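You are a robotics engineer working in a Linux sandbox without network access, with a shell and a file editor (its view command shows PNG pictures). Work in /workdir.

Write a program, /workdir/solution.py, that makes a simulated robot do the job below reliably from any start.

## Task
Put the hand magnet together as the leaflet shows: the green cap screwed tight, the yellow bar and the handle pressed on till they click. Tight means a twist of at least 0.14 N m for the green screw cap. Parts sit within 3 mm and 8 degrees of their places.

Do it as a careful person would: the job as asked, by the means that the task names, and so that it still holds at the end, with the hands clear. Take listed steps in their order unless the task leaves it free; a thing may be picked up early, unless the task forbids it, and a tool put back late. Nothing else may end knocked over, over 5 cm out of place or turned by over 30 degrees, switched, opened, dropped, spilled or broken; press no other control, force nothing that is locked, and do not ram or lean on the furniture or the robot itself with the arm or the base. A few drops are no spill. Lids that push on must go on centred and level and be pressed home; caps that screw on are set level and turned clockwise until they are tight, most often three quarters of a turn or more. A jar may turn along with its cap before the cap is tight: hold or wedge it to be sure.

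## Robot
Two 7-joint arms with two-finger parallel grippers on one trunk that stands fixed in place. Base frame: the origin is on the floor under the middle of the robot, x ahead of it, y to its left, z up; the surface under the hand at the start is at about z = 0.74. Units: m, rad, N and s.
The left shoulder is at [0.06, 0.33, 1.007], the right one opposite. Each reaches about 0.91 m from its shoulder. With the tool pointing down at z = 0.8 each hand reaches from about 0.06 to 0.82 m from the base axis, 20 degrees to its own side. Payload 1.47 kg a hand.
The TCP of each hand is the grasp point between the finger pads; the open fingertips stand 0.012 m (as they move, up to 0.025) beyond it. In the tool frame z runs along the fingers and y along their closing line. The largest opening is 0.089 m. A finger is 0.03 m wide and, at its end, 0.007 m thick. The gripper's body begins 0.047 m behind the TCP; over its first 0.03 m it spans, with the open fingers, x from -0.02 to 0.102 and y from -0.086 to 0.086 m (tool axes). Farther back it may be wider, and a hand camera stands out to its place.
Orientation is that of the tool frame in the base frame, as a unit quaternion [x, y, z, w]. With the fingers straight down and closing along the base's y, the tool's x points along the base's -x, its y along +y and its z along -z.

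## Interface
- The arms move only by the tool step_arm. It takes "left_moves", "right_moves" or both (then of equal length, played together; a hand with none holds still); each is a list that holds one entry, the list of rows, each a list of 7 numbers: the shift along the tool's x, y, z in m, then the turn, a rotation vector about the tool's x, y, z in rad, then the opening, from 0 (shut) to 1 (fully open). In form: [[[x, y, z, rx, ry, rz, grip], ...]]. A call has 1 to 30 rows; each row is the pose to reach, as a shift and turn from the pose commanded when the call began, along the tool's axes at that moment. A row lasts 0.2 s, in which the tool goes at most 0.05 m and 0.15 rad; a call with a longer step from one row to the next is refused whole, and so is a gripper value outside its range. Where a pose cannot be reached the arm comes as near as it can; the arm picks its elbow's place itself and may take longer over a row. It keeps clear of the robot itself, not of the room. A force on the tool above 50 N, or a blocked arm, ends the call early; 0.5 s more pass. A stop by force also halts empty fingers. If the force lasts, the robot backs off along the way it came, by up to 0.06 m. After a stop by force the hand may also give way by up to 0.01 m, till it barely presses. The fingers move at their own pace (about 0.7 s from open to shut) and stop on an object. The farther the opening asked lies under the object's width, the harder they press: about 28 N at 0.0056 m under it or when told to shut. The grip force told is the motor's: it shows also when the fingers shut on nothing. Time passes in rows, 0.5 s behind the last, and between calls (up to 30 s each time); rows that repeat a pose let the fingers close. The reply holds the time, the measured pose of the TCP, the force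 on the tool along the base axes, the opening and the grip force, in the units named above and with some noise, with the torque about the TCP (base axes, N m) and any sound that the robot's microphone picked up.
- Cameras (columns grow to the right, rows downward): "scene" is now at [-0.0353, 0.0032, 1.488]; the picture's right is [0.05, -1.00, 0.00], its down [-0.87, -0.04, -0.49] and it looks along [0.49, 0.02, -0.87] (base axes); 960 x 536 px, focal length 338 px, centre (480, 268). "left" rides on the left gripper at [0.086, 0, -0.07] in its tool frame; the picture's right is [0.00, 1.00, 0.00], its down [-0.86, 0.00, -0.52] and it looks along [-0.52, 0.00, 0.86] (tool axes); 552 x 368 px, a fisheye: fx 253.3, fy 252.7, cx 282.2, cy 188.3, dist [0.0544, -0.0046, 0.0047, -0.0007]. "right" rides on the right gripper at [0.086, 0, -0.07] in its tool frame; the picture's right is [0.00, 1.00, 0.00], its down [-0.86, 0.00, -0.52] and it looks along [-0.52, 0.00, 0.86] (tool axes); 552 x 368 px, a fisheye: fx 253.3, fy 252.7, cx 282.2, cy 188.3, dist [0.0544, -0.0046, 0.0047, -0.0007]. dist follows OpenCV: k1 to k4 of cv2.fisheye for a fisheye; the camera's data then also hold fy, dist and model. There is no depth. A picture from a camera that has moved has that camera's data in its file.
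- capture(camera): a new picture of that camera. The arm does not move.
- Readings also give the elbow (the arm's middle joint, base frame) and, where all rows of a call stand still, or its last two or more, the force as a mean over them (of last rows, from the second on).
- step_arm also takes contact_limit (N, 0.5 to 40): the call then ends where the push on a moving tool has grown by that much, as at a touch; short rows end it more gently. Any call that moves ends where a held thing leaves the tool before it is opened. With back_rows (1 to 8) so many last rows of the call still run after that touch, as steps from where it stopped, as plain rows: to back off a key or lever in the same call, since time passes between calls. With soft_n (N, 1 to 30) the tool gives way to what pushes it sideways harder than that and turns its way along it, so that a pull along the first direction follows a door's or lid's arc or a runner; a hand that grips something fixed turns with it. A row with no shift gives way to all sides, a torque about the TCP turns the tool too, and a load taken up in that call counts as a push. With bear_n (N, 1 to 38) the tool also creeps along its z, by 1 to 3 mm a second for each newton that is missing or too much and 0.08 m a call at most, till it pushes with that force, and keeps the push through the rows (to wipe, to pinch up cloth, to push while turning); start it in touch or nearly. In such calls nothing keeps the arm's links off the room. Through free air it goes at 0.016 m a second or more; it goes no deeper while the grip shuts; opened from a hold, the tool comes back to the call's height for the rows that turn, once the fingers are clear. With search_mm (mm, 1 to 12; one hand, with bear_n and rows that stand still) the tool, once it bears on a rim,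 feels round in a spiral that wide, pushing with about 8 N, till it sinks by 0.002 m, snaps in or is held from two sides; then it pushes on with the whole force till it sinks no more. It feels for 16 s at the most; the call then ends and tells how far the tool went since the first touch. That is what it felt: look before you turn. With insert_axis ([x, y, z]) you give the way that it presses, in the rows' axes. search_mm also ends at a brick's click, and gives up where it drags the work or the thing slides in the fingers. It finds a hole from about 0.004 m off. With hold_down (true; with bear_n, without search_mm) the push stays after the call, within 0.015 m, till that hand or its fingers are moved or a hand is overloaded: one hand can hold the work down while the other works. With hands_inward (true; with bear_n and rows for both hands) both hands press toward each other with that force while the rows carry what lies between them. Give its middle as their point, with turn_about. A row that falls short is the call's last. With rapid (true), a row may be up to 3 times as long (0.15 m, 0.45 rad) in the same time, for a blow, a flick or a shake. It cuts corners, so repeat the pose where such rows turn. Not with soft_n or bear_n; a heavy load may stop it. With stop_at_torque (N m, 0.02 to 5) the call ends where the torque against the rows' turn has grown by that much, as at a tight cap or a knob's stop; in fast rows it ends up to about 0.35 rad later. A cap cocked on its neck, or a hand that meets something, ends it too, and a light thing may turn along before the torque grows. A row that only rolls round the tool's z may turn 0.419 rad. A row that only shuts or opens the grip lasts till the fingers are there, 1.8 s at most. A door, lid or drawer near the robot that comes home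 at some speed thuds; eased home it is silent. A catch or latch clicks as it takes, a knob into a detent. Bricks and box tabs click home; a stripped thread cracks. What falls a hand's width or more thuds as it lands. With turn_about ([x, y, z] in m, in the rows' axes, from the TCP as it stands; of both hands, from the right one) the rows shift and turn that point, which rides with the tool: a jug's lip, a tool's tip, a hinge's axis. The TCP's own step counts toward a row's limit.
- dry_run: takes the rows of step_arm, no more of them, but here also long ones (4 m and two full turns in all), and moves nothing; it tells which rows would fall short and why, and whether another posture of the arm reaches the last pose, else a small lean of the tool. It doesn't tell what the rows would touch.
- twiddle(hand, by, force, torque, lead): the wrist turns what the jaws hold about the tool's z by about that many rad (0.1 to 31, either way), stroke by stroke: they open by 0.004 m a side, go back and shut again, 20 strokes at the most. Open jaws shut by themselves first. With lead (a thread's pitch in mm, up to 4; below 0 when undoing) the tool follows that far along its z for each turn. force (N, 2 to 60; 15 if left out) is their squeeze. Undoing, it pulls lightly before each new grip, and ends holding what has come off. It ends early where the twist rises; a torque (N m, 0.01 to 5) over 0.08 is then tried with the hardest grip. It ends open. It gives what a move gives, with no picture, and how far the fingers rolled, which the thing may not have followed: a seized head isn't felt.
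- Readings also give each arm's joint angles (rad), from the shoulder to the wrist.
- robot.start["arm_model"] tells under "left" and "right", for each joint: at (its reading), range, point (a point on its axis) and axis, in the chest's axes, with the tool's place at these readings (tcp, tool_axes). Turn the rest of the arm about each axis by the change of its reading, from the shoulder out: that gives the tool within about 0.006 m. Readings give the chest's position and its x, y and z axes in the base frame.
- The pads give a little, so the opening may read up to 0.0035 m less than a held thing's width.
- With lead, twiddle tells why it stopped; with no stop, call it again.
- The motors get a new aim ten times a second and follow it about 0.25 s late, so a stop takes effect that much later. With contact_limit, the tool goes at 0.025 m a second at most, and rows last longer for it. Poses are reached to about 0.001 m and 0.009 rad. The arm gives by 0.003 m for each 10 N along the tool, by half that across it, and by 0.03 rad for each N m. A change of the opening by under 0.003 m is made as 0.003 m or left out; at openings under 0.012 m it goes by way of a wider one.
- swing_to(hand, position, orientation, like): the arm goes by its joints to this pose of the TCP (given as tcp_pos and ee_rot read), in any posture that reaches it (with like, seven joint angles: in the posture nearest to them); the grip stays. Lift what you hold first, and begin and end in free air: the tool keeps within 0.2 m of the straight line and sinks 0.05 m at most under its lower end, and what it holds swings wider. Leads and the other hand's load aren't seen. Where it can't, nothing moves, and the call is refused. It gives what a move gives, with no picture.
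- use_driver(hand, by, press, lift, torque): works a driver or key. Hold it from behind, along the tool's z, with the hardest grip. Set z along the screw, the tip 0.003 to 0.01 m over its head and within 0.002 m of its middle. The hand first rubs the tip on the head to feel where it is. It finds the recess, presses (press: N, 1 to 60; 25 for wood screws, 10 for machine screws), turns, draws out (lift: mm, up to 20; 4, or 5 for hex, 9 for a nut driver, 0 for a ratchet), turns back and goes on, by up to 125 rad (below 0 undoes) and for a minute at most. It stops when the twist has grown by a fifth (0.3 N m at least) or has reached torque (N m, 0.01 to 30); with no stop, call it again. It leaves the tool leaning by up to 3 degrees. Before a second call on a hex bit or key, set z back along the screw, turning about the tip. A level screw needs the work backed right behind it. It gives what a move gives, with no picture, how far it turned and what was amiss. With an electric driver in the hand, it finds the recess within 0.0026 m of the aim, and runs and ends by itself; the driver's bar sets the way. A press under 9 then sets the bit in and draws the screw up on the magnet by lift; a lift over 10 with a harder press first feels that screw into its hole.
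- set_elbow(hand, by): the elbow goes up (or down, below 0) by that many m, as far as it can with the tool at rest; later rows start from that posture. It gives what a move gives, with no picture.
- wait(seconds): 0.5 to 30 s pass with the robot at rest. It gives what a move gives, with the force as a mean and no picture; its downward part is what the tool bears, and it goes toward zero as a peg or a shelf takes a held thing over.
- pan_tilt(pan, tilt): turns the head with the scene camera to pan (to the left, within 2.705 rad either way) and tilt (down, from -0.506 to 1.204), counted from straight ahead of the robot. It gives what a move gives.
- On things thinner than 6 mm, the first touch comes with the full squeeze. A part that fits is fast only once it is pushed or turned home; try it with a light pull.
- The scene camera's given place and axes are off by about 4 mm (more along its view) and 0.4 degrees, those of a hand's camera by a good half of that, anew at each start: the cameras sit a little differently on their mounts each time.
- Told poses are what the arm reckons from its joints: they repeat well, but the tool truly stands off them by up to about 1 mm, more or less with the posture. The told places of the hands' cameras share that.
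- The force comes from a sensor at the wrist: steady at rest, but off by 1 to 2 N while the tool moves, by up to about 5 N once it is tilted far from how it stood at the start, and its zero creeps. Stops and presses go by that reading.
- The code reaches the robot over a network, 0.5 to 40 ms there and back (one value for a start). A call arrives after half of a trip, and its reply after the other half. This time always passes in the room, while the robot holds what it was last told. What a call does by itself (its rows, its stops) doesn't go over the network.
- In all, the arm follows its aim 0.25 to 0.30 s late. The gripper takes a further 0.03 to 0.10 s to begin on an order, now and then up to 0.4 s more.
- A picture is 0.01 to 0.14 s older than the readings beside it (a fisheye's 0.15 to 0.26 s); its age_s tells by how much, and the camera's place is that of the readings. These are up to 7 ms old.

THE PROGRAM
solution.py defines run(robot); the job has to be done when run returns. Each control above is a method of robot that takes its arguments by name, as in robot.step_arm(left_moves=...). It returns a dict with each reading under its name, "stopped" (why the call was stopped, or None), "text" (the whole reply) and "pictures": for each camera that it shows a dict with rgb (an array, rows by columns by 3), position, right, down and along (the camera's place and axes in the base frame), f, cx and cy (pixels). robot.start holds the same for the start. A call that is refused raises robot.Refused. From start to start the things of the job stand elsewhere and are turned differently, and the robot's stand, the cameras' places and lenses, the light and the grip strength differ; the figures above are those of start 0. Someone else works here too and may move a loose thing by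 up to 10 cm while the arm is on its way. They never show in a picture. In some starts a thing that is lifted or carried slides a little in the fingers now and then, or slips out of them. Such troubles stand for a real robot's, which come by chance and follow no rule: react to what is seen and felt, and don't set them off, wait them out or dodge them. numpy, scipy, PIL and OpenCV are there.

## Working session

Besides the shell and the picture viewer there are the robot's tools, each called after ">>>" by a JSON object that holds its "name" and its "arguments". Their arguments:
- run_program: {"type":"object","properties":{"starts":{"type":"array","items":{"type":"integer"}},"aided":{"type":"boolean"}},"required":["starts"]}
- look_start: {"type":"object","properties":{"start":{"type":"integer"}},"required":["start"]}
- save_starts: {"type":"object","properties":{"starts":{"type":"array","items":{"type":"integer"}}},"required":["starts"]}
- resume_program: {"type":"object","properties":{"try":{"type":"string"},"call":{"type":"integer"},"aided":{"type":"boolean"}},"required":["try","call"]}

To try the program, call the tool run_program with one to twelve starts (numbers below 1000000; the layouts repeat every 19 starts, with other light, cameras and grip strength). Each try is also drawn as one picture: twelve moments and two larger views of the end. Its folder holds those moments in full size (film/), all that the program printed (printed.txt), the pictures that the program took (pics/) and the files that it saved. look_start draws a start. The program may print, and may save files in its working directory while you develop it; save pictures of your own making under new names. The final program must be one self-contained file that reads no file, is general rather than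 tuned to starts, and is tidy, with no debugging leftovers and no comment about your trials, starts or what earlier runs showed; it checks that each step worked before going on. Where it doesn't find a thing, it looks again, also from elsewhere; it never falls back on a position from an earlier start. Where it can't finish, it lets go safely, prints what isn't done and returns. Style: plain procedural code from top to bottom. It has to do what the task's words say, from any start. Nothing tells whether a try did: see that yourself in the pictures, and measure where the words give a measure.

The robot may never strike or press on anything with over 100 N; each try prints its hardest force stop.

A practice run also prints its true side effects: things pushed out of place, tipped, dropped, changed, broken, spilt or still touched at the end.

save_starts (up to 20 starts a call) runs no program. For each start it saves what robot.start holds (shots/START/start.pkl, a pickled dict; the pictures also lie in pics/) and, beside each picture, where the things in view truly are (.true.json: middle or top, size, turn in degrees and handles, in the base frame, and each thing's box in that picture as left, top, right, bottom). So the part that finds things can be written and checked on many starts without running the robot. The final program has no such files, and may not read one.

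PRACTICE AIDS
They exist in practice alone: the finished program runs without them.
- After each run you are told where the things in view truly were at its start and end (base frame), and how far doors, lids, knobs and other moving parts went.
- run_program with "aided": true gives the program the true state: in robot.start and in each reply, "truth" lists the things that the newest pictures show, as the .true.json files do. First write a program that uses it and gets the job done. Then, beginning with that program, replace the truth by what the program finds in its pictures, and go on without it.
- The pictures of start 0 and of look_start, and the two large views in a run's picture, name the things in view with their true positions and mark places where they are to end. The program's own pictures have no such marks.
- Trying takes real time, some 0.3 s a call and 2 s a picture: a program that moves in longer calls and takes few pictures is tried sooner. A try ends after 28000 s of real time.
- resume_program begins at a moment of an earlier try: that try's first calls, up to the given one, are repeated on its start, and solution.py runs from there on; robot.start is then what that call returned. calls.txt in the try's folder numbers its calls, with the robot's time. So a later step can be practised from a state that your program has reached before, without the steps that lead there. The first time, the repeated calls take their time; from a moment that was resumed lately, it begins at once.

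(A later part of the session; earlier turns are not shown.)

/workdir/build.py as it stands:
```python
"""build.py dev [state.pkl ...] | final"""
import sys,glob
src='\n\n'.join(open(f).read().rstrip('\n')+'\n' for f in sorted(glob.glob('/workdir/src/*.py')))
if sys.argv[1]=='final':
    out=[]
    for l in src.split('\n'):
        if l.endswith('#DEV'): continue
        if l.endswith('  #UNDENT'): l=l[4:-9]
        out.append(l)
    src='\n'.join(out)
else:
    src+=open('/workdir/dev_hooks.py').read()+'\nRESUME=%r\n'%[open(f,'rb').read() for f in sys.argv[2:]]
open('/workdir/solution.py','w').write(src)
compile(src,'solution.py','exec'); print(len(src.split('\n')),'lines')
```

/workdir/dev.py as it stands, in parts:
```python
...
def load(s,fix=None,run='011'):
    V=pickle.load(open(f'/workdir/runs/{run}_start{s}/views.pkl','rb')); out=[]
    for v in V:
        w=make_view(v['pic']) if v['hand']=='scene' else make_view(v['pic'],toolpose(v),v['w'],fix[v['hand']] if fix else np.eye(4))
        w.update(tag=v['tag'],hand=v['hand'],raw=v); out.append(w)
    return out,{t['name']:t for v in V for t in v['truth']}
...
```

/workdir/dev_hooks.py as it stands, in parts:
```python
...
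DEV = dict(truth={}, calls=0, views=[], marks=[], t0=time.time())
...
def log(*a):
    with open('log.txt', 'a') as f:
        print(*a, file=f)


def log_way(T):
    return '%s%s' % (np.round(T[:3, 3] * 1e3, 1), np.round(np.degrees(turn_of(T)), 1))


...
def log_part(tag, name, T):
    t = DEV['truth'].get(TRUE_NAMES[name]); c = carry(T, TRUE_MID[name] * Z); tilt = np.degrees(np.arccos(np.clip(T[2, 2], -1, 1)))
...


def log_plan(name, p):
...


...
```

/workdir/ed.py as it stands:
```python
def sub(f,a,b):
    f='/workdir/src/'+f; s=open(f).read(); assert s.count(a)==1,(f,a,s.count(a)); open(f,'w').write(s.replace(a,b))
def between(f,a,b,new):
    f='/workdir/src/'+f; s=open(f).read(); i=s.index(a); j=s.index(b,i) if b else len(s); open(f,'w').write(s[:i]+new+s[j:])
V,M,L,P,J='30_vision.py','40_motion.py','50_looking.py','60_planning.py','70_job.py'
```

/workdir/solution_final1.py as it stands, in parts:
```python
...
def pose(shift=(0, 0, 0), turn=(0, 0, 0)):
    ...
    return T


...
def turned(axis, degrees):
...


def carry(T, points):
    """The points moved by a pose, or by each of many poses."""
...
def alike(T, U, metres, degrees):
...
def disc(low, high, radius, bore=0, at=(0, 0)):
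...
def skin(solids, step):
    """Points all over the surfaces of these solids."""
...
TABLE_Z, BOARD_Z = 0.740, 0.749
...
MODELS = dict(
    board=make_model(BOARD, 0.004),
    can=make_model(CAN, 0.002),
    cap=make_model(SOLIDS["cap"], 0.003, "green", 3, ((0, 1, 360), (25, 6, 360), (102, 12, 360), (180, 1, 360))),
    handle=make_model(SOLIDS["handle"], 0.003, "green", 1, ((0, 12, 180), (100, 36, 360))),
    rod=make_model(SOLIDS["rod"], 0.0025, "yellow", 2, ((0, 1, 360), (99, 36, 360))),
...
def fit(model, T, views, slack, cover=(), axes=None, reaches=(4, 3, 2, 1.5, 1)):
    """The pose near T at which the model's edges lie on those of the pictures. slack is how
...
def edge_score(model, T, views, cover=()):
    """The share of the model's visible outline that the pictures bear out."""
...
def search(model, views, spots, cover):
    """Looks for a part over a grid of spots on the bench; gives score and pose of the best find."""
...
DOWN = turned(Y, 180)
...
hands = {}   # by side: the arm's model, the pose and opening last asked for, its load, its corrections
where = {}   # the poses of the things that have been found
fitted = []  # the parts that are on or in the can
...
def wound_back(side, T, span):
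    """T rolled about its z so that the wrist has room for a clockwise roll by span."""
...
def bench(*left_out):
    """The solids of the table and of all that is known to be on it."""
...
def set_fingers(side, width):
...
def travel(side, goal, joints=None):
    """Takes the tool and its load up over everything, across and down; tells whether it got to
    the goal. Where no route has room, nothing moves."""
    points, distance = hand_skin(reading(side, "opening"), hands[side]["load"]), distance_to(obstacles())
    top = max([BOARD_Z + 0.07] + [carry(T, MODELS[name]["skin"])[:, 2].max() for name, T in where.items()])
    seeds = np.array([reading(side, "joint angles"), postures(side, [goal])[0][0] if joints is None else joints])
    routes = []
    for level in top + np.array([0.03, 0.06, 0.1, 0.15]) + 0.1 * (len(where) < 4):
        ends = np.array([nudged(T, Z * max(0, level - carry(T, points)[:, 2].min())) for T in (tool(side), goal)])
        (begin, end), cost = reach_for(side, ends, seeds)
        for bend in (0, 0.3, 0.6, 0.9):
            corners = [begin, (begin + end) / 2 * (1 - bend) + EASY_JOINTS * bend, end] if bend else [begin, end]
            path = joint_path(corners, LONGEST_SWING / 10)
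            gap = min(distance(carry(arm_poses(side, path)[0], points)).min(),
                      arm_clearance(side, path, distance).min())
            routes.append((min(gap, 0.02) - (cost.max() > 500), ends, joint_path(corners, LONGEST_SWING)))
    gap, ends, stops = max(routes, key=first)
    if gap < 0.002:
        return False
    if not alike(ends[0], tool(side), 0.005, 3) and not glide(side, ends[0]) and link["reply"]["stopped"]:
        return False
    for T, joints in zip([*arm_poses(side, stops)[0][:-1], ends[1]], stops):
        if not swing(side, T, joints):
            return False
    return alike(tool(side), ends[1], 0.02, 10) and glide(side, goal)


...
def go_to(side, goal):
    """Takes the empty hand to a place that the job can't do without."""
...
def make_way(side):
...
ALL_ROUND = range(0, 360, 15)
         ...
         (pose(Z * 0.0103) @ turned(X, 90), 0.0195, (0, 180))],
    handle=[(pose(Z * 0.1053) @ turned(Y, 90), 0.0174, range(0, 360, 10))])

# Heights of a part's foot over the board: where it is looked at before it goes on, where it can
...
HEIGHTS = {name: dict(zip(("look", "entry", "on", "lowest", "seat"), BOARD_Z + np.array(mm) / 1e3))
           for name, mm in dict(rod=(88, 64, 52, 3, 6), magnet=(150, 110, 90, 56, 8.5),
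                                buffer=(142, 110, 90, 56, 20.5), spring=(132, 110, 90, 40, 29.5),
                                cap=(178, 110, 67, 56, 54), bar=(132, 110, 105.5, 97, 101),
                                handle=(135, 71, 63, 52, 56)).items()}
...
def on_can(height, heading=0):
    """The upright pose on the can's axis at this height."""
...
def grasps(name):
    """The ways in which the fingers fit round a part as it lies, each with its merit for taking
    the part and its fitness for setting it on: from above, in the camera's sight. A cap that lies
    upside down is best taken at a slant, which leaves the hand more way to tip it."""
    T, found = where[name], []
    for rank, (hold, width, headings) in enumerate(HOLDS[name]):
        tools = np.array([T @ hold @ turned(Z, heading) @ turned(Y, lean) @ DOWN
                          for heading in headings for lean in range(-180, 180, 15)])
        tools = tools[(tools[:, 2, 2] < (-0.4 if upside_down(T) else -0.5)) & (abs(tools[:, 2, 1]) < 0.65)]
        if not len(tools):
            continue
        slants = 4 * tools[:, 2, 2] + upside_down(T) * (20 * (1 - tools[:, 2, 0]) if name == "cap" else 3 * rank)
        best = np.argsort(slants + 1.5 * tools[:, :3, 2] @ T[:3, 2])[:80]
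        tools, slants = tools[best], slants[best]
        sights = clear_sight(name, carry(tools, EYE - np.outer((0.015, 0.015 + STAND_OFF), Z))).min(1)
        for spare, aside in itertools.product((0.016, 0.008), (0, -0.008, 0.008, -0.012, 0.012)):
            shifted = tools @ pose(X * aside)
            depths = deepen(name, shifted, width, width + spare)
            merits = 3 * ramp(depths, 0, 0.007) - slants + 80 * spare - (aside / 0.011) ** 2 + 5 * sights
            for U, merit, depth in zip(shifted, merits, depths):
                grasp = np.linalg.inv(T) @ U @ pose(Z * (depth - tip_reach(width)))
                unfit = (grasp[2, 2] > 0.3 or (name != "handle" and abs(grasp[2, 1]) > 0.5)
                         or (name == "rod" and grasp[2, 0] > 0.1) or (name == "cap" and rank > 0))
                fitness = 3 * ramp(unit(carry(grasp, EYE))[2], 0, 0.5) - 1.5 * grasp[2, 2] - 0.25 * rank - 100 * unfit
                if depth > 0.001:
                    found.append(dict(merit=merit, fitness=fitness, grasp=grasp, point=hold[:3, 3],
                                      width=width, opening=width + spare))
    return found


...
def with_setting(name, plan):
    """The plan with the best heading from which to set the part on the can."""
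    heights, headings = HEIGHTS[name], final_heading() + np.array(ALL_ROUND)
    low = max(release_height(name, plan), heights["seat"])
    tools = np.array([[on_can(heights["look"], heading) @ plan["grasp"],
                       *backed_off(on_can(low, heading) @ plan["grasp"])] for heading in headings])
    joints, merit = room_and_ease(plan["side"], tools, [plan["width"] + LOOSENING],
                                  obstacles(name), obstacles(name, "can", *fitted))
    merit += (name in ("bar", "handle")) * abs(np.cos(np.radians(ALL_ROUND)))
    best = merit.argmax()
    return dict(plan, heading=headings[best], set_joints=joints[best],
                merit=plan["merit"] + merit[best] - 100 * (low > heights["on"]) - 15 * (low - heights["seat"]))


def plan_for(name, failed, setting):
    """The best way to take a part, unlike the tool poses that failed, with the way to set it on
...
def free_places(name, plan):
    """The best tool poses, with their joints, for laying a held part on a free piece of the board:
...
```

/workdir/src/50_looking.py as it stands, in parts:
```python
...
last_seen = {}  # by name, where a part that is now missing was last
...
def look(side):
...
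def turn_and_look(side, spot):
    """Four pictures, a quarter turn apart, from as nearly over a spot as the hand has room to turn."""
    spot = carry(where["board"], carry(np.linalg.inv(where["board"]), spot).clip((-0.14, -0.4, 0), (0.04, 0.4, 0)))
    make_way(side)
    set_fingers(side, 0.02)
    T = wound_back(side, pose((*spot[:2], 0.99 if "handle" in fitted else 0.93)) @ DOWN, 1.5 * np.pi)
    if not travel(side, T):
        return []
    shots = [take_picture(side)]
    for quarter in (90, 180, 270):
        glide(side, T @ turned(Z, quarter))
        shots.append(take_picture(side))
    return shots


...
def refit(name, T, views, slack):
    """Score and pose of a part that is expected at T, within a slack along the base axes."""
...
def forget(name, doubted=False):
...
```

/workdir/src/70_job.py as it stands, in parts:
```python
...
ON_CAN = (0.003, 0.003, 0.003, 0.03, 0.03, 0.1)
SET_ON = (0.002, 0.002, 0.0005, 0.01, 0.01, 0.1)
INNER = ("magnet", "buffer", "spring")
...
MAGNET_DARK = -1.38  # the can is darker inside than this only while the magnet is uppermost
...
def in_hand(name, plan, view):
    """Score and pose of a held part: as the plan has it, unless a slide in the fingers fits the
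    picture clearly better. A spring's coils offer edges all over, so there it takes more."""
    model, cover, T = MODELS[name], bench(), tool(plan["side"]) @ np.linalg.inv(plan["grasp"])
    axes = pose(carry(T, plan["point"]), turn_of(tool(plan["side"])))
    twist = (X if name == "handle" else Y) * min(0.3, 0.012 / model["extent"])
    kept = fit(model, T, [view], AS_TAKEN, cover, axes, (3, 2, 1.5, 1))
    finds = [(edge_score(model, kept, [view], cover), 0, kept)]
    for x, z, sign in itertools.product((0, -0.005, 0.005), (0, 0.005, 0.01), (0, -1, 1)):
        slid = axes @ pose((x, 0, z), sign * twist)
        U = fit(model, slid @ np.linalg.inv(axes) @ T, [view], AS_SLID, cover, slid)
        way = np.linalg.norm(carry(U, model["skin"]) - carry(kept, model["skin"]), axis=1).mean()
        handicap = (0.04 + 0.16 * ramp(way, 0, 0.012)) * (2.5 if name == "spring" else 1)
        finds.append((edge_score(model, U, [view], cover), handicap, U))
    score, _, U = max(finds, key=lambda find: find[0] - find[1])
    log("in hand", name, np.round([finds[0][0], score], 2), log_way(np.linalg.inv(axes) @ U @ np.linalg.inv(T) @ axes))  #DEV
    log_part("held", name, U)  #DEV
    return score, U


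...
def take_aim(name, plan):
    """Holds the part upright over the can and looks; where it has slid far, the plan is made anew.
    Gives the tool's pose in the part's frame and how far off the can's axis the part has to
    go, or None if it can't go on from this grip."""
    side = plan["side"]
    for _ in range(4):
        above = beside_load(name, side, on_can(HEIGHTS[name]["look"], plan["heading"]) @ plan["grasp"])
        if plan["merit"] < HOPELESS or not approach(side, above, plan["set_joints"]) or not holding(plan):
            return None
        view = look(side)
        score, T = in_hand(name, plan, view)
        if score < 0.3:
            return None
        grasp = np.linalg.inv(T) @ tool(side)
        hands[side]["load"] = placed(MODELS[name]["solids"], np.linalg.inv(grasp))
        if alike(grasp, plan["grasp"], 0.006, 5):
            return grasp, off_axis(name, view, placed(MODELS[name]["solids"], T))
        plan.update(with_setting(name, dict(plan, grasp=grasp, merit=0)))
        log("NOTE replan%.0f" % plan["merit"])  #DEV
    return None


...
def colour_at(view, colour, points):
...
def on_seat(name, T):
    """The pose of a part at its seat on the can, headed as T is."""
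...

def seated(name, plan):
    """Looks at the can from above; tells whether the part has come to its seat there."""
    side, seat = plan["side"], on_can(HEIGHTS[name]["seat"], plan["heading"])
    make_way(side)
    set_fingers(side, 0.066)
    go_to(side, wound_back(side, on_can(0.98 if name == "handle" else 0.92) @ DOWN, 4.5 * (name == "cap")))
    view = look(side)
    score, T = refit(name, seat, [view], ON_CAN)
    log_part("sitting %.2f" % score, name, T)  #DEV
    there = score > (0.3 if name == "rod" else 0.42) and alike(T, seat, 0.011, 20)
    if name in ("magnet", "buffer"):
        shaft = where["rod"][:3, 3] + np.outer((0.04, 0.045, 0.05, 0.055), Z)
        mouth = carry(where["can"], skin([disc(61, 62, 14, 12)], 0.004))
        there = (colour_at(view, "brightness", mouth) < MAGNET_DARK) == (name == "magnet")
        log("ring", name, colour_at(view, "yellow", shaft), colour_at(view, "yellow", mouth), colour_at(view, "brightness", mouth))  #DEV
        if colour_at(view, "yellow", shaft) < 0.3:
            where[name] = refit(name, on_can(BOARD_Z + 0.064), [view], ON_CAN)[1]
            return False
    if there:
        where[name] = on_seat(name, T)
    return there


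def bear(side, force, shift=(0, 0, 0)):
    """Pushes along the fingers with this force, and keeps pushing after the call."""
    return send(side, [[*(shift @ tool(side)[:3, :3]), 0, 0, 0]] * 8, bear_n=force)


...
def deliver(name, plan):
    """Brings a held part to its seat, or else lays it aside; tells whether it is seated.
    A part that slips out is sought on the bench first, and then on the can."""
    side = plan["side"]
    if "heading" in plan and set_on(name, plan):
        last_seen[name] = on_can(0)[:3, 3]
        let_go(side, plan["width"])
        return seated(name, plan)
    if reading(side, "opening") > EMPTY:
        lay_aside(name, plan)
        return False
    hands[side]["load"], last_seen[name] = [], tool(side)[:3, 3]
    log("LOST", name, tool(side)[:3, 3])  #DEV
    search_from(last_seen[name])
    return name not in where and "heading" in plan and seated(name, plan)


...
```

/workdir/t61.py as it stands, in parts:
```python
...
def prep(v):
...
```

```bash
cd /workdir && cat > t63.py <<'EOF'
import glob,re,sys
rows=[]
for d in sorted(glob.glob('runs/*')):
    if d[5:8] not in ('016','018','019','027','028','042','043'): continue
    try: L=open(d+'/log.txt').read().splitlines()
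    except: continue
    for i,l in enumerate(L):
        w=l.split()
        if l.startswith('PLAN') and w[2]!='None' and w[1] in sys.argv[1:]:
            op=None;res=''
            for m in L[i+1:]:
                if m.startswith(('PLAN','=====','END')): break
                r=re.search(r' w ([\d.]+) ([\d.]+)',m)
                if r and op is None and float(r[2])>15: op=float(r[1])
                if m.startswith('LOST'): res+=' '+m
                if m.startswith('in hand'): res+=' '+m[8+len(w[1]):]
            rows.append((w[1],float(w[w.index('depth')+1]),d[5:],'lean',w[7],w[10],'aside',w[w.index('aside')+1],'open',w[w.index('open')+1],op,res[:120]))
for r in sorted(rows,key=lambda r:r[:2]): print(*r)
EOF
python t63.py handle | head -50; echo; python t63.py rod magnet buffer spring cap bar | grep LOST
```

```text
handle 1.3 043_start98 lean 18 90 aside -0.0 open 0.033 0.018   [0.6 0.6] [-0.4  0.5 -0.1][ 0.   1.3 -0. ]
handle 1.4 016_start22 lean 18 90 aside -0.0 open 0.033 0.0178 
handle 1.4 019_start41 lean 18 90 aside -0.0 open 0.033 0.0177   [0.54 0.54] [0.  0.4 1.2][0.1 1.  0. ]
handle 1.7 043_start99 lean 3 100 aside 0.0 open 0.033 0.0164  LOST handle [0.54 0.   1.01]
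handle 1.9 027_start60 lean 18 90 aside 0.0 open 0.025 0.018  LOST handle [ 0.46 -0.27  0.86]
handle 2.0 027_start60 lean 18 90 aside 0.0 open 0.033 0.018   [0.54 0.54] [0.2 0.7 0.1][-0.1 -1.6  0. ]
handle 2.3 016_start25 lean 18 90 aside 0.0 open 0.033 0.018   [0.53 0.54] [ 0.4  0.  -0.1][ 0.   0.4 -0. ] [ 0.7  0.1 -0.2][ 0.   0.7 -0.2]
handle 2.4 019_start44 lean 17 90 aside 0.0 open 0.033 0.018   [0.56 0.56] [ 0.3  0.2 -0.3][-0. -1.  0.]
handle 2.5 027_start63 lean 17 90 aside 0.0 open 0.033 0.018   [0.58 0.58] [ 1.2 -0.4 -0.2][0.1 0.6 0. ]
handle 2.7 042_start82 lean 17 90 aside 0.0 open 0.033 0.0179   [0.58 0.65] [ 1.5 -0.2 -0.2][ 0.3 -2.  -0.1]
handle 3.2 043_start101 lean 17 90 aside -0.0 open 0.033 0.018   [0.53 0.53] [ 1.2  0.1 -0.3][ 0.3 -1.5 -0. ]  [0.49 0.56] [1.5 0.2 0.3][ 0.9 -1.5 -0.2]
handle 3.8 016_start23 lean 1 100 aside 0.0 open 0.033 0.0179   [0.53 0.6 ] [-0.6  0.1  0.2][-0.2 -0.9  0. ] [-0.5  0.3 -0.9][-1.1 -0.9  0. ]
handle 3.8 027_start61 lean 2 100 aside 0.0 open 0.033 0.018   [0.5  0.57] [-1.3 -0.5 -1.8][-1.5  1.3  0.4]  [0.5  0.58] [-1.5 -0.9 -1.7][-1.6  1.1  0.4]  [0.49 0.59] [-1.  -0.5 -1.
handle 3.8 043_start99 lean 2 100 aside -0.0 open 0.033 0.0179  LOST handle [0.54 0.14 0.87]
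handle 4.0 019_start42 lean 1 100 aside -0.0 open 0.033 0.018   [0.58 0.58] [-0.2 -0.3 -0.1][ 0.2  0.1 -0. ]
handle 4.7 016_start28 lean 8 100 aside 8.0 open 0.033 0.0181   [0.58 0.61] [-0.6  0.2 -0.1][ 0.  -1.1 -0. ] [-0.6  0.3 -0.3][-0.1 -2.3 -0.3]  [0.6  0.61] [-0.8  0.1 -0.4][ 0.1 -1.4 
handle 4.7 043_start83 lean 15 100 aside 8.0 open 0.033 0.0182   [0.57 0.57] [ 0.1  0.6 -0. ][ 0.   0.5 -0. ]
handle 4.8 018_start26 lean 15 100 aside 8.0 open 0.033 0.0   [0.55 0.56] [ 0.3  0.2 -0.6][-0.   1.1 -0. ] [ 0.2  0.3 -0.7][ 0.   1.3 -0.1]
handle 4.8 042_start85 lean 8 100 aside 8.0 open 0.033 0.018   [0.61 0.61] [-0.2 -0.3  0. ][-0.2 -0.6  0. ]
handle 4.9 027_start64 lean 15 100 aside 8.0 open 0.033 0.0   [0.48 0.48] [0.4 0.7 0.3][ 0.1  0.1 -0. ]
handle 5.0 019_start31 lean 8 100 aside -0.0 open 0.025 0.0182   [0.55 0.55] [-0.3  2.   1.1][-0.1 -0.4 -0.1]
handle 5.0 042_start88 lean 8 100 aside -0.0 open 0.025 0.018   [0.54 0.54] [-0.9 -1.2  1. ][0.1 0.1 0. ]  [0.56 0.56] [-0.7 -1.1  0.6][ 0.  -0.1  0. ]  [0.56 0.56] [-0.9 -1.2  0.5][
handle 5.0 043_start102 lean 15 100 aside 8.0 open 0.033 0.0   [0.54 0.54] [-0.3 -0.1 -0. ][-0.  -1.2  0.1]
handle 5.1 027_start66 lean 8 100 aside 8.0 open 0.033 0.018   [0.59 0.59] [ 0.6 -0.2 -0.7][-0.1  1.8  0.1]
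handle 5.1 027_start68 lean 7 90 aside -0.0 open 0.033 0.0   [0.59 0.59] [-0.6  2.2  1. ][-0.2 -1.3  0. ]
handle 5.2 019_start30 lean 8 90 aside 0.0 open 0.033 0.0179   [0.25 0.56] [-0.7  1.7  1.1][-3.9  1.5 -0.1]
handle 5.5 042_start87 lean 8 90 aside 0.0 open 0.033 0.0   [0.49 0.49] [-0.9  1.6  0.5][-0.1 -0.3  0. ]  [0.52 0.52] [-0.4  1.8  0.1][ 0.  -1.3 -0. ]  [0.49 0.49] [-0.6  1.5 -0.
handle 5.7 019_start45 lean 15 100 aside 8.0 open 0.033 0.0   [0.55 0.55] [0.5 0.6 1.1][-0.  -0.8  0. ]
handle 5.7 043_start93 lean 7 90 aside -0.0 open 0.033 0.0179   [0.48 0.48] [-0.1  0.9  0.8][-0.3  1.4  0.1]
handle 6.0 016_start27 lean 14 90 aside 0.0 open 0.033 0.0179   [0.51 0.53] [ 0.2  0.1 -1.1][-0.1  0.1 -0. ] [-0.2  0.8 -1. ][ 0.1 -0.4  0. ]
handle 6.0 019_start47 lean 8 100 aside 8.0 open 0.033 0.018   [0.55 0.55] [-0.   0.8 -0.6][ 0.1 -0.7 -0. ]
handle 6.2 027_start65 lean 20 90 aside 0.0 open 0.033 0.0   [0.59 0.59] [ 0.1  1.4 -0.4][ 0.1 -0.3 -0. ]
handle 6.3 027_start67 lean 3 100 aside 0.0 open 0.033 0.0   [0.54 0.54] [ 0.2 -0.8 -0.3][-0.1  0.8  0.1]  [0.53 0.53] [ 0.6  0.1 -0.4][-0.   0.2  0. ]  [0.54 0.54] [ 0.2 -0.3 -0.
handle 6.4 042_start91 lean 3 100 aside -0.0 open 0.033 0.018   [0.37 0.59] [ 0.8  0.9 -3.1][ 3.2  0.2 -0.1]
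handle 6.4 043_start95 lean 3 100 aside -0.0 open 0.033 0.018   [0.53 0.6 ] [-0.5  2.2  2.1][-0.  -2.   0.1]
handle 6.5 019_start38 lean 3 100 aside 0.0 open 0.033 0.018   [0.53 0.53] [-0.5  2.2  0.7][ 0.  -0.9 -0. ]
handle 6.5 027_start57 lean 3 100 aside -0.0 open 0.033 0.018   [0.56 0.56] [-0.4  2.1  0.9][ 0.2 -1.4 -0.1]  [0.54 0.54] [-0.5  1.9  1. ][ 0.1 -0.3 -0.1]  [0.55 0.55] [-0.7  2.2  1.
handle 6.5 042_start86 lean 3 100 aside -0.0 open 0.033 0.0   [0.56 0.56] [ 0.2  0.8 -0.5][ 0.3 -2.  -0.1]
handle 6.5 042_start89 lean 29 120 aside -8.0 open 0.033 0.0 
handle 6.5 043_start94 lean 3 100 aside -12.0 open 0.033 0.018 
handle 6.6 016_start20 lean 3 100 aside 0.0 open 0.033 0.018   [0.54 0.57] [ 0.1 -0.1 -0.1][ 0.  -0.6  0. ] [ 0.2 -0.   0.3][ 0.2 -1.6 -0.1]
handle 6.6 018_start29 lean 3 100 aside 0.0 open 0.033 0.0   [0.56 0.57] [-0.  -0.1  0.5][-0.  -0.1  0. ] [-0.4 -0.3  0.8][ 0.1 -0.4  0.2]
handle 6.6 018_start35 lean 3 100 aside 0.0 open 0.033 0.018   [0.52 0.52] [ 0.1 -0.1 -0.3][-0.   0.2  0. ] [ 0.5 -0.  -0.7][-0.3  0.7  0. ]  [0.54 0.51] [ 0.2 -0.1 -0.3][-0.   0.6 
handle 6.7 016_start20 lean 3 100 aside -8.0 open 0.033 0.0 
handle 6.7 019_start43 lean 15 90 aside 0.0 open 0.033 0.018   [0.5 0.5] [ 0.7 -0.2  0.1][-0.1 -0.4  0. ]
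handle 6.7 019_start46 lean 14 90 aside 0.0 open 0.033 0.0   [0.4  0.55] [ 0.2 -0.2 -0.5][ 2.6 -0.6  0.4]  [0.4  0.55] [ 0.4 -0.1 -0.8][ 2.8 -0.9  0.5]
handle 6.7 042_start81 lean 15 90 aside 0.0 open 0.033 0.0179   [0.59 0.59] [ 0.3 -0.3 -0.1][-0.1 -0.3  0. ]
handle 6.8 018_start32 lean 29 120 aside -8.0 open 0.033 0.0 
handle 6.8 018_start37 lean 3 100 aside 12.0 open 0.033 0.0   [0.51 0.56] [ 0.3  0.2 -0.2][-0.1 -1.   0. ] [0.2 0.3 0.1][-0.3 -2.2  0.2]
handle 6.8 019_start40 lean 3 100 aside 0.0 open 0.033 0.018   [0.47 0.55] [0.5 1.6 1.3][-0.5  1.7  0.3]

magnet 4.4 027_start68 lean 0 0 aside -0.0 open 0.054 0.0367  LOST magnet [0.45 0.13 0.91]
magnet 4.5 043_start99 lean 12 15 aside 0.0 open 0.054 0.0378  LOST magnet [0.38 0.03 0.9 ]
magnet 4.8 019_start30 lean 0 0 aside -0.0 open 0.054 0.0369  LOST magnet [0.45 0.13 0.89]
magnet 4.8 019_start40 lean 0 0 aside 0.0 open 0.054 0.0368  LOST magnet [0.4  0.32 0.91]
magnet 5.1 043_start99 lean 0 0 aside -0.0 open 0.054 0.0374  LOST magnet [0.35 0.07 0.89]
magnet 5.3 018_start32 lean 0 0 aside -0.0 open 0.054 0.038  LOST magnet [0.46 0.28 0.88]
rod 7.0 043_start96 lean 54 45 aside -12.0 open 0.024 0.0079  LOST rod [0.43 0.25 0.85]
rod 7.4 027_start66 lean 53 45 aside -12.0 open 0.024 0.0081  LOST rod [0.53 0.48 0.88]
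rod 12.0 018_start34 lean 0 0 aside -0.0 open 0.024 0.008  LOST rod [0.59 0.15 0.96]
rod 12.0 019_start46 lean 0 0 aside -0.0 open 0.024 0.0082  LOST rod [ 0.35 -0.02  0.95]
rod 12.0 028_start53 lean 0 0 aside -0.0 open 0.024 0.0076  LOST rod [0.59 0.15 0.94]
rod 12.0 042_start92 lean 0 0 aside 0.0 open 0.024 0.0076  LOST rod [0.41 0.17 0.96]
```

```bash
cd /workdir && cat > t64.py <<'EOF'
from t61 import *
def cocked(name,seat,view):
    model,cover=MODELS[name],bench(name); finds=[]
    for lean,way in itertools.product((12,24),range(0,360,45)):
        start=seat@pose(Z*0.03*np.radians(lean))@turned(carry(turned(Z,way),X),lean)
        T=fit(model,start,[view],(0.005,)*3+(0.1,0.1,0.2),cover,reaches=(6,4,3,2,1.5,1))
        finds.append((edge_score(model,T,[view],cover),T))
    return sorted(finds,key=first,reverse=True)
for run,i,tag,n,v in H:
    if tag.startswith('sitting') and n in sys.argv[1:] and (float(tag.split()[1])<.55 or run[-1]=='7'):
        old=[T for t,m,T in v['marks'] if t==tag][0]
        v,w,toolT=prep(v)
        seat=on_seat(n,old); t=time.time()
        f=cocked(n,seat,w)
        print(n,run,i,tag,'%.1fs'%(time.time()-t),*['%.2f %s'%(s,log_way(np.linalg.inv(seat)@T)) for s,T in f[:3]])
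EOF
export OMP_NUM_THREADS=1; python t64.py handle bar cap
```

```text
cap 019_start47 27 sitting 0.66 0.4s 0.70 [-1.4  1.6  4.6][16.   9.1  0.7] 0.69 [-0.6  0.   4.1][-0.6  1.3  0.5] 0.69 [-1.4  1.7  4.5][15.5  9.7 -1.5]
bar 019_start47 33 sitting 0.59 0.4s 0.66 [-0.3  4.5  3. ][21.5  4.   0.3] 0.65 [-2.5  3.9  0.8][16.5  9.   1.3] 0.63 [-1.1 -1.1  0.6][-3.   4.9  1.6]
handle 019_start47 39 sitting 0.67 0.6s 0.54 [-0.4  1.1 -0.5][ 0.5 -5.8 -3.3] 0.53 [-0.6 -0.8  3.8][0.7 5.3 2.6] 0.52 [0.3 0.4 1.2][ 6.  -2.3 -3.1]
cap 027_start57 27 sitting 0.70 0.5s 0.71 [ 0.2 -0.3  4.9][-0.6  0.7 -0.4] 0.71 [ 0.2 -0.3  4.9][-0.8  0.9 -0.9] 0.70 [ 0.3 -0.3  4.9][-0.6  0.3 -0.2]
bar 027_start57 33 sitting 0.61 0.4s 0.65 [-3.6  5.2 -1.4][16.3 11.9  1.5] 0.61 [-2.3  6.  -1.7][18.9 -7.7 -1.9] 0.61 [-1.4  5.1 -1.3][16.1 -9.8 -2.5]
handle 027_start57 41 sitting 0.72 0.6s 0.54 [-1.   1.8  0.1][6.4 4.4 2.8] 0.54 [-1.   0.2  0.9][0.5 4.8 3. ] 0.50 [-0.5 -2.1  5.7][-11.2   1.8   2.4]
cap 027_start67 27 sitting 0.66 0.4s 0.70 [ 1.8 -0.3  4.7][ -8.1 -14.8  -2. ] 0.70 [ 1.8 -0.4  4.6][ -9.1 -14.4   1. ] 0.69 [ 1.8 -0.3  4.7][ -8.2 -14.5  -1.2]
bar 027_start67 35 sitting 0.58 0.4s 0.68 [ 3.2  5.1 -1.5][ 17.3 -11.5  -1.1] 0.64 [1.3 5.5 0.1][20.6 -7.1 -0.3] 0.62 [ 1.5  5.6 -2.1][18.6  8.9  2.3]
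handle 027_start67 43 sitting 0.68 0.6s 0.59 [-2.4  1.7 -2.6][-0.  -4.6 -2.9] 0.54 [-2.2  0.8  2.7][ 6.2  7.6 -0.9] 0.54 [-1.   0.9  0.9][ 5.5 -1.6 -3.5]
bar 042_start86 33 sitting 0.53 0.4s 0.58 [3.1 4.3 0.7][ 16.5 -12.8  -1.2] 0.58 [1.1 4.9 1.4][19.6 -7.  -0.4] 0.54 [ 0.1 -1.2  1.1][-3.5 -4.9 -1.1]
cap 042_start87 27 sitting 0.68 0.4s 0.70 [-0.   1.2  4.8][15.2  8.1 -1.1] 0.70 [-0.   1.1  4.7][14.6  8.  -1.2] 0.70 [-0.   1.2  4.7][15.6  7.9 -0.5]
bar 042_start87 33 sitting 0.59 0.3s 0.61 [-2.7 -0.4 -0.3][-2.3  6.3  2.1] 0.61 [-2.  -0.6  0.5][-1.5  4.6  1.1] 0.60 [-2.2  5.5  1.6][22.5  5.4  0.1]
handle 042_start87 41 sitting 0.70 0.6s 0.67 [ 0.4 -0.2  1.2][0.2 1.  0.3] 0.55 [-0.3  1.5  0.2][6.  4.3 1.9] 0.47 [ -2.6   5.  -11.9][9.5 3.2 0.5]
cap 043_start97 27 sitting 0.67 0.4s 0.70 [-1.9 -0.1  5. ][ 0.  18.2 -1.3] 0.69 [-2.  -0.2  5. ][ 0.3 18.2 -0.1] 0.69 [-1.9 -0.2  5. ][ 1.2 17.9  1.1]
bar 043_start97 33 sitting 0.69 0.4s 0.71 [ 2.9  0.7 -1.8][ 3.8 -7.4  0.3] 0.70 [ 3.6 -0.2 -2.2][  0.4 -10.3   0.1] 0.70 [ 4.5 -0.1 -2.6][  0.7 -12.2   0.2]
handle 043_start97 40 sitting 0.41 0.6s 0.63 [ 0.6 -0.3  2.4][ 9.7  6.1 -3.6] 0.58 [ 1.5 -0.6  5. ][ 9.2 -0.5 -2.2] 0.46 [ 2.5 -1.1  8.1][ 8.3 -7.8 -1.4]
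handle 043_start99 65 sitting 0.25 0.6s 0.33 [ -0.6   2.2 -11.2][  7.5   0.6 -11.6] 0.33 [ 2.   1.6 -1.9][ 16.2 -17.6   8.3] 0.32 [-0.8  3.8 -7.8][24.6 -2.4  8.3]
```

```bash
cd /workdir && rm -rf src_043 && cp -r src src_043 && cat > e1.py <<'EOF'
from ed import *
# 1 keep the heading
sub(P,'''    merit += (name in ("bar", "handle")) * abs(np.cos(np.radians(ALL_ROUND)))
''','''    merit += (name in ("bar", "handle")) * abs(np.cos(np.radians(ALL_ROUND))) + 2 * (headings == plan.get("heading"))
''')
sub(P,'''"""The plan with the best heading from which to set the part on the can."""''',
 '''"""The plan with the best heading from which to set the part on the can; one that it has
    already is preferred."""''')
# 2 wider in-hand fit
sub(J,'''    for x, z, sign in itertools.product((0, -0.005, 0.005), (0, 0.005, 0.01), (0, -1, 1)):
        slid = axes @ pose((x, 0, z), sign * twist)
''','''    for x, z, times in itertools.product((0, -0.005, 0.005), (0, 0.005, 0.01, -0.005, -0.01), (0, -1, 1, -2, 2)):
        slid = axes @ pose((x, 0, z), times * twist)
''')
sub(J,'''        if score < 0.3:
            return None
        grasp''','''        if score < (0.3 if name in ("buffer", "spring") else 0.4):
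            return None
        grasp''')
# 3 seated
between(J,'def seated(name, plan):','def bear(side','''def cocked(name, seat, view):
    """Score and pose of a part that may sit aslant on its seat."""
    starts = [seat @ pose(Z * 0.0005 * lean) @ turned(carry(turned(Z, way), X), lean)
              for lean in (12, 24) for way in range(0, 360, 45)]
    return max((refit(name, T, [view], ASLANT) for T in starts), key=first)


def seated(name, plan):
    """Looks at the can from above; tells whether the part has come to its seat there. If it
    has stuck on the way, it is noted where it is, to be taken again."""
    side = plan["side"]
    where[name] = seat = on_can(HEIGHTS[name]["seat"], plan["heading"])
    make_way(side)
    set_fingers(side, 0.066)
    go_to(side, wound_back(side, on_can(0.98 if name == "handle" else 0.92) @ DOWN, 4.5 * (name == "cap")))
    view = look(side)
    forget(name)
    score, T = refit(name, seat, [view], ON_CAN)
    log_part("sitting %.2f" % score, name, T)  #DEV
    there = score > dict(rod=0.3, handle=0.5).get(name, 0.42) and alike(T, seat, 0.011, 20)
    if name in ("magnet", "buffer"):
        shaft = where["rod"][:3, 3] + np.outer((0.04, 0.045, 0.05, 0.055), Z)
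        mouth = carry(where["can"], skin([disc(61, 62, 14, 12)], 0.004))
        there = (colour_at(view, "brightness", mouth) < MAGNET_DARK) == (name == "magnet")
        log("ring", name, colour_at(view, "yellow", shaft), colour_at(view, "yellow", mouth), colour_at(view, "brightness", mouth))  #DEV
        if colour_at(view, "yellow", shaft) < 0.3:
            where[name] = refit(name, on_can(BOARD_Z + 0.064), [view], ON_CAN)[1]
            return False
    if there:
        where[name] = on_seat(name, T)
    elif name in ("cap", "bar", "handle"):
        score, T = cocked(name, seat, view)
        log_part("cocked %.2f" % score, name, T)  #DEV
        if score > 0.5:
            where[name] = T
    return there


''')
sub(J,'''SET_ON = (0.002''','''ASLANT = (0.005, 0.005, 0.005, 0.1, 0.1, 0.2)
SET_ON = (0.002''')
sub(J,'''        last_seen[name] = on_can(0)[:3, 3]
''','')
# 4 heights
sub(L,'''0.99 if "handle" in fitted else 0.93''','''0.99 if "bar" in fitted else 0.93''')
sub(M,'''    routes = []
    for level in top + np.array([0.03, 0.06, 0.1, 0.15]) + 0.1 * (len(where) < 4):
''','''    routes, unseen = [], len(where) + bool(hands[side]["load"]) < len(MODELS)
    for level in top + np.array([0.03, 0.06, 0.1, 0.15]) + 0.07 * unseen:
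''')
sub(M,'''    the goal. Where no route has room, nothing moves."""''','''    the goal. It goes higher while a thing's place is unknown. Where no route has room, nothing moves."""''')
# 5 collar hold
sub(P,'''    handle=[(pose(Z * 0.1053) @ turned(Y, 90), 0.0174, range(0, 360, 10))])''',
'''    handle=[(pose(Z * 0.1053) @ turned(Y, 90), 0.0174, range(0, 360, 10))]
    + [(pose((0, y, 0.0059)) @ turned(X, 90), 0.0106, (0, 180)) for y in (-0.029, 0.029)])''')
sub(P,'''                unfit = (grasp[2, 2] > 0.3 or (name != "handle" and abs(grasp[2, 1]) > 0.5)
                         or (name == "rod" and grasp[2, 0] > 0.1) or (name == "cap" and rank > 0))
''','''                unfit = (grasp[2, 2] > 0.3 or (depth < 0.0045 if name == "handle" else abs(grasp[2, 1]) > 0.5)
                         or (name == "rod" and grasp[2, 0] > 0.1) or (name in ("cap", "handle") and rank > 0))
''')
EOF
python e1.py
cat > t65.py <<'EOF'
# plans for the handle in logged states
from dev import *
for run in sys.argv[1:]:
    s=pickle.load(open(f'runs/{run}/state_handle.pkl','rb')); where.clear(); where.update(s['where']); fitted[:]=s['fitted']; hands.update(s['hands'])
    print('==',run); log_part('at','handle',where['handle']); t=time.time()
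    p=plan_for('handle',[],True); log_plan('handle',p)
    if p is None:
        p=plan_for('handle',[],False); log_plan('handle',p)
        if p:
            p['taken']=where['handle']@p['grasp']; T0=where.pop('handle'); fp=free_places('handle',p); print(len(fp),'places',time.time()-t)
            for T,j in fp[:2]:
                where['handle']=T@np.linalg.inv(p['grasp']); log_part(' laid','handle',where['handle']); log_plan('handle',plan_for('handle',[],True))
EOF
export OMP_NUM_THREADS=1; python t65.py 043_start98 043_start99 043_start101 043_start94 042_start89 043_start83 | cut -c1-170
```

```text
== 043_start98
at handle [ 447.4 -219.6  764.2] tilt 108.0 yaw 10.3 
PLAN handle None
PLAN handle right merit 15.0 pick lean 18 place lean 90 cam up -0.00 heading -999 open 0.027 depth 12.0 aside 0.0 hold 0.006 low 0.836 [ 0.27 -0.05 -0.07  2.44  0.44  0.7
8 places 2.8383069038391113
 laid handle [470.4 -86.5 772.6] tilt 108.0 yaw 100.3 
PLAN handle None
 laid handle [380.4 -86.1 772.6] tilt 108.0 yaw 100.3 
PLAN handle right merit 15.7 pick lean 30 place lean 107 cam up 0.17 heading 120 open 0.033 depth 4.9 aside 12.0 hold 0.105 low 0.807 [ 0.4   0.1  -0.01  2.45  0.92  0.65
== 043_start99
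at handle [489.4 141.1 771.2] tilt 101.6 yaw 89.2 
PLAN handle None
PLAN handle left merit 15.2 pick lean 12 place lean 90 cam up 0.00 heading -999 open 0.027 depth 12.0 aside 0.0 hold 0.006 low 0.836 [ 0.44  0.18 -0.01  2.1   0.07  1.06 
8 places 2.565272808074951
 laid handle [450.8 171.7 769.4] tilt 101.6 yaw -0.8 
PLAN handle right merit 19.5 pick lean 2 place lean 100 cam up 0.00 heading 105 open 0.033 depth 7.9 aside -0.0 hold 0.105 low 0.801 [ 0.81  0.56  0.06  1.71 -0.05  0.83 
 laid handle [450.7 177.1 769.4] tilt 101.6 yaw 179.2 
PLAN handle left merit 19.9 pick lean 2 place lean 100 cam up -0.00 heading 435 open 0.033 depth 7.9 aside -0.0 hold 0.105 low 0.801 [ 0.3   0.05 -0.06  2.44  0.06  0.67 
== 043_start101
at handle [ 437.6 -314.   765.9] tilt 106.8 yaw 4.0 
PLAN handle None
PLAN handle right merit 15.0 pick lean 17 place lean 90 cam up -0.00 heading -999 open 0.027 depth 12.0 aside -0.0 hold 0.006 low 0.836 [ 0.12 -0.2  -0.14  2.6   0.42  0.
8 places 2.4367151260375977
 laid handle [ 484.1 -185.8  773.7] tilt 106.8 yaw 94.0 
PLAN handle right merit 18.5 pick lean 8 place lean 100 cam up -0.00 heading 420 open 0.025 depth 5.4 aside 0.0 hold 0.105 low 0.801 [ 0.29  0.36 -0.04  2.    0.15  0.9  
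 laid handle [ 567.3 -184.5  773.7] tilt 106.8 yaw -86.0 
PLAN handle right merit 19.3 pick lean 8 place lean 100 cam up 0.00 heading 105 open 0.033 depth 5.3 aside -0.0 hold 0.105 low 0.801 [ 0.39  0.19 -0.05  2.29 -0.19  0.58 
== 043_start94
at handle [467.7 -33.4 769.3] tilt 102.9 yaw -98.1 
PLAN handle left merit 18.1 pick lean 3 place lean 100 cam up 0.00 heading 390 open 0.033 depth 6.9 aside -0.0 hold 0.105 low 0.801 [ 0.74  0.3   0.06  2.13 -0.08  0.68 -
== 042_start89
at handle [578.1 -52.1 773.6] tilt 97.6 yaw 147.6 
PLAN handle None
PLAN handle right merit 15.1 pick lean 9 place lean 90 cam up -0.00 heading -999 open 0.027 depth 12.0 aside -0.0 hold 0.006 low 0.858 [ 0.45  0.53 -0.01  1.59 -0.    1.1
8 places 5.818221807479858
 laid handle [451.1 -56.7 772.8] tilt 97.6 yaw 57.6 
PLAN handle right merit 20.9 pick lean 18 place lean 80 cam up 0.04 heading 90 open 0.033 depth 8.0 aside 0.0 hold 0.105 low 0.801 [0.38 0.39 0.   1.95 0.35 0.96 2.2 ] [ 
 laid handle [571.1 -85.4 772.8] tilt 97.6 yaw 57.6 
PLAN handle right merit 18.6 pick lean 20 place lean 100 cam up 0.00 heading 105 open 0.033 depth 10.3 aside -0.0 hold 0.105 low 0.801 [ 0.32  0.4   0.02  2.06  0.44  0.4
== 043_start83
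at handle [ 432.8 -126.5  769. ] tilt 102.9 yaw 123.5 
PLAN handle right merit 17.4 pick lean 15 place lean 100 cam up 0.04 heading 135 open 0.033 depth 4.7 aside 8.0 hold 0.105 low 0.801 [ 0.4   0.29 -0.    2.11  0.33  0.87 
```

```bash
cd /workdir && python build.py dev && ls runs/029_start79 runs/029_start79/film | head -40; grep -n "" runs/029_start79/calls.txt | sed -n '195,260p' | cut -c1-260
```

```text
1608 lines
runs/029_start79:
calls.txt
film
film.png
pics
printed.txt
solution.py

runs/029_start79/film:
00_0s.png
01_19s.png
02_57s.png
03_111s.png
04_142s.png
05_185s.png
06_270s.png
07_338s.png
08_418s.png
09_519s.png
10_716s.png
11_830s.png
195:195 345.8 s wait
196:196 345.8 s capture
197:197 346.9 s step_arm
198:198 347.9 s swing_to
199:199 348.9 s step_arm
200:200 349.9 s wait
201:201 349.9 s capture
202:202 352.2 s step_arm
203:203 353.9 s step_arm
204:204 356.0 s step_arm
205:205 359.6 s step_arm
206:206 363.1 s step_arm
207:207 366.6 s step_arm
208:208 368.8 s step_arm
209:209 369.9 s step_arm
210:210 372.9 s step_arm
211:211 373.6 s step_arm
212:212 375.0 s step_arm
213:213 377.1 s step_arm
214:214 380.7 s step_arm
215:215 384.2 s step_arm
216:216 387.8 s step_arm
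217:217 389.9 s step_arm
218:218 391.5 s step_arm
219:219 394.4 s step_arm
220:220 395.4 s step_arm
221:221 396.7 s step_arm
222:222 398.9 s step_arm
223:223 402.4 s step_arm
224:224 405.9 s step_arm
225:225 407.8 s step_arm
226:226 410.0 s step_arm
227:227 411.1 s step_arm
228:228 412.5 s step_arm
229:229 415.1 s swing_to
230:230 417.8 s swing_to
231:231 418.7 s step_arm
232:232 419.7 s wait
233:233 419.8 s capture
234:234 422.9 s step_arm
235:235 426.1 s swing_to
236:236 429.4 s swing_to
237:237 431.3 s step_arm
238:238 433.7 s swing_to
239:239 436.0 s swing_to
240:240 437.3 s step_arm
241:241 438.3 s wait
242:242 438.4 s capture
243:243 442.2 s step_arm
244:244 443.2 s wait
245:245 443.3 s capture
246:246 444.1 s step_arm
247:247 445.5 s step_arm
248:248 447.3 s step_arm
249:249 449.7 s swing_to
250:250 451.1 s swing_to
251:251 452.8 s swing_to
252:252 454.4 s swing_to
253:253 455.8 s step_arm
254:254 459.3 s swing_to
255:255 462.6 s swing_to
256:256 463.6 s wait
257:257 463.7 s capture
258:258 466.8 s step_arm
259:259 467.8 s wait
260:260 467.9 s capture
```

```bash
cd /workdir && for d in runs/03[0-9]_* runs/04[01]_*; do echo "== $d: $(tail -1 $d/calls.txt)"; cut -c1-330 $d/printed.txt | head -4; done
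```

```text
== runs/030_start75: 353 620.7 s swing_to
== runs/030_start76: 463 848.2 s swing_to
== runs/030_start79: 321 570.4 s swing_to
== runs/031_start79: 254 454.5 s capture
clock: 454.4
left_tcp_pos: [0.2207, 0.5494, 1.0173]
left_ee_rot: [0.708, -0.706, 0.002, -0.001]
left_force: [0.1, -0.1, 0.1]
== runs/032_start79: 251 449.8 s capture
clock: 449.7
left_tcp_pos: [0.2205, 0.5497, 1.0173]
left_ee_rot: [0.708, -0.706, 0.002, -0.001]
left_force: [0.0, 0.0, 0.1]
== runs/033_start79: 258 456.8 s capture
start 449.7 [0.2888, 0.0123, 0.9164] 0.0422 28.1 in tool [ 8.4 -0.3 19.3] [0.284, 0.03, 0.906] 66 158.0 None None
wait 451.2 [0.2884, 0.0122, 0.9163] 0.0422 27.8 in tool [ 7.9 -0.1 20.3] [0.283, 0.03, 0.905] 66 158.0 None None
wait 452.8 [0.2884, 0.0122, 0.9163] 0.0422 27.8 in tool [ 7.9 -0.1 20.3] [0.283, 0.03, 0.905] 66 158.0 None None
wait 454.3 [0.2884, 0.0122, 0.9163] 0.0422 28.3 in tool [ 7.9 -0.1 20.3] [0.283, 0.03, 0.905] 66 158.0 None None
== runs/034_start75: 237 438.9 s step_arm
stopped in row 16 (left hand): the force on the tool changed by as much as was asked; the commanded pose now lies on the row's line, as far along as the tool got
clock: 438.9
left_tcp_pos: [0.3517, 0.2724, 0.7823]
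left_ee_rot: [0.888, -0.382, -0.237, -0.1]
== runs/035_start75: 193 349.3 s step_arm
None
clock: 349.3
left_tcp_pos: [0.4382, 0.0786, 0.8307]
left_ee_rot: [0.996, 0.084, -0.001, -0.003]
== runs/036_start75: 192 344.9 s step_arm
None
clock: 344.9
left_tcp_pos: [0.4404, 0.0766, 0.8311]
left_ee_rot: [0.673, 0.74, -0.001, 0.0]
== runs/037_start75: 123 235.9 s step_arm
None
clock: 235.9
left_tcp_pos: [0.2194, 0.5511, 1.0175]
left_ee_rot: [-0.706, 0.708, -0.002, 0.001]
== runs/038_start75: 158 294.1 s swing_to
None
clock: 294.1
left_tcp_pos: [0.4369, 0.0795, 0.9199]
left_ee_rot: [0.957, -0.29, 0.002, 0.001]
== runs/039_start75: 177 325.9 s step_arm
stopped in row 29 (left hand): the force on the tool changed by as much as was asked; the commanded pose now lies on the row's line, as far along as the tool got
clock: 325.9
left_tcp_pos: [0.4417, 0.0781, 0.837]
left_ee_rot: [0.957, -0.259, -0.124, -0.033]
== runs/040_start75: 176 319.6 s step_arm
None
clock: 319.6
left_tcp_pos: [0.4413, 0.0785, 0.8989]
left_ee_rot: [0.957, -0.259, -0.125, -0.034]
== runs/041_start75: 170 309.4 s step_arm
stopped in row 2 (left hand): the force on the tool passed its limit at 50 N (the readings are from after the stop); the commanded pose is now the measured one
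clock: 309.4
left_tcp_pos: [0.2763, 0.0239, 0.773]
left_ee_rot: [0.963, -0.262, -0.012, -0.063]
```

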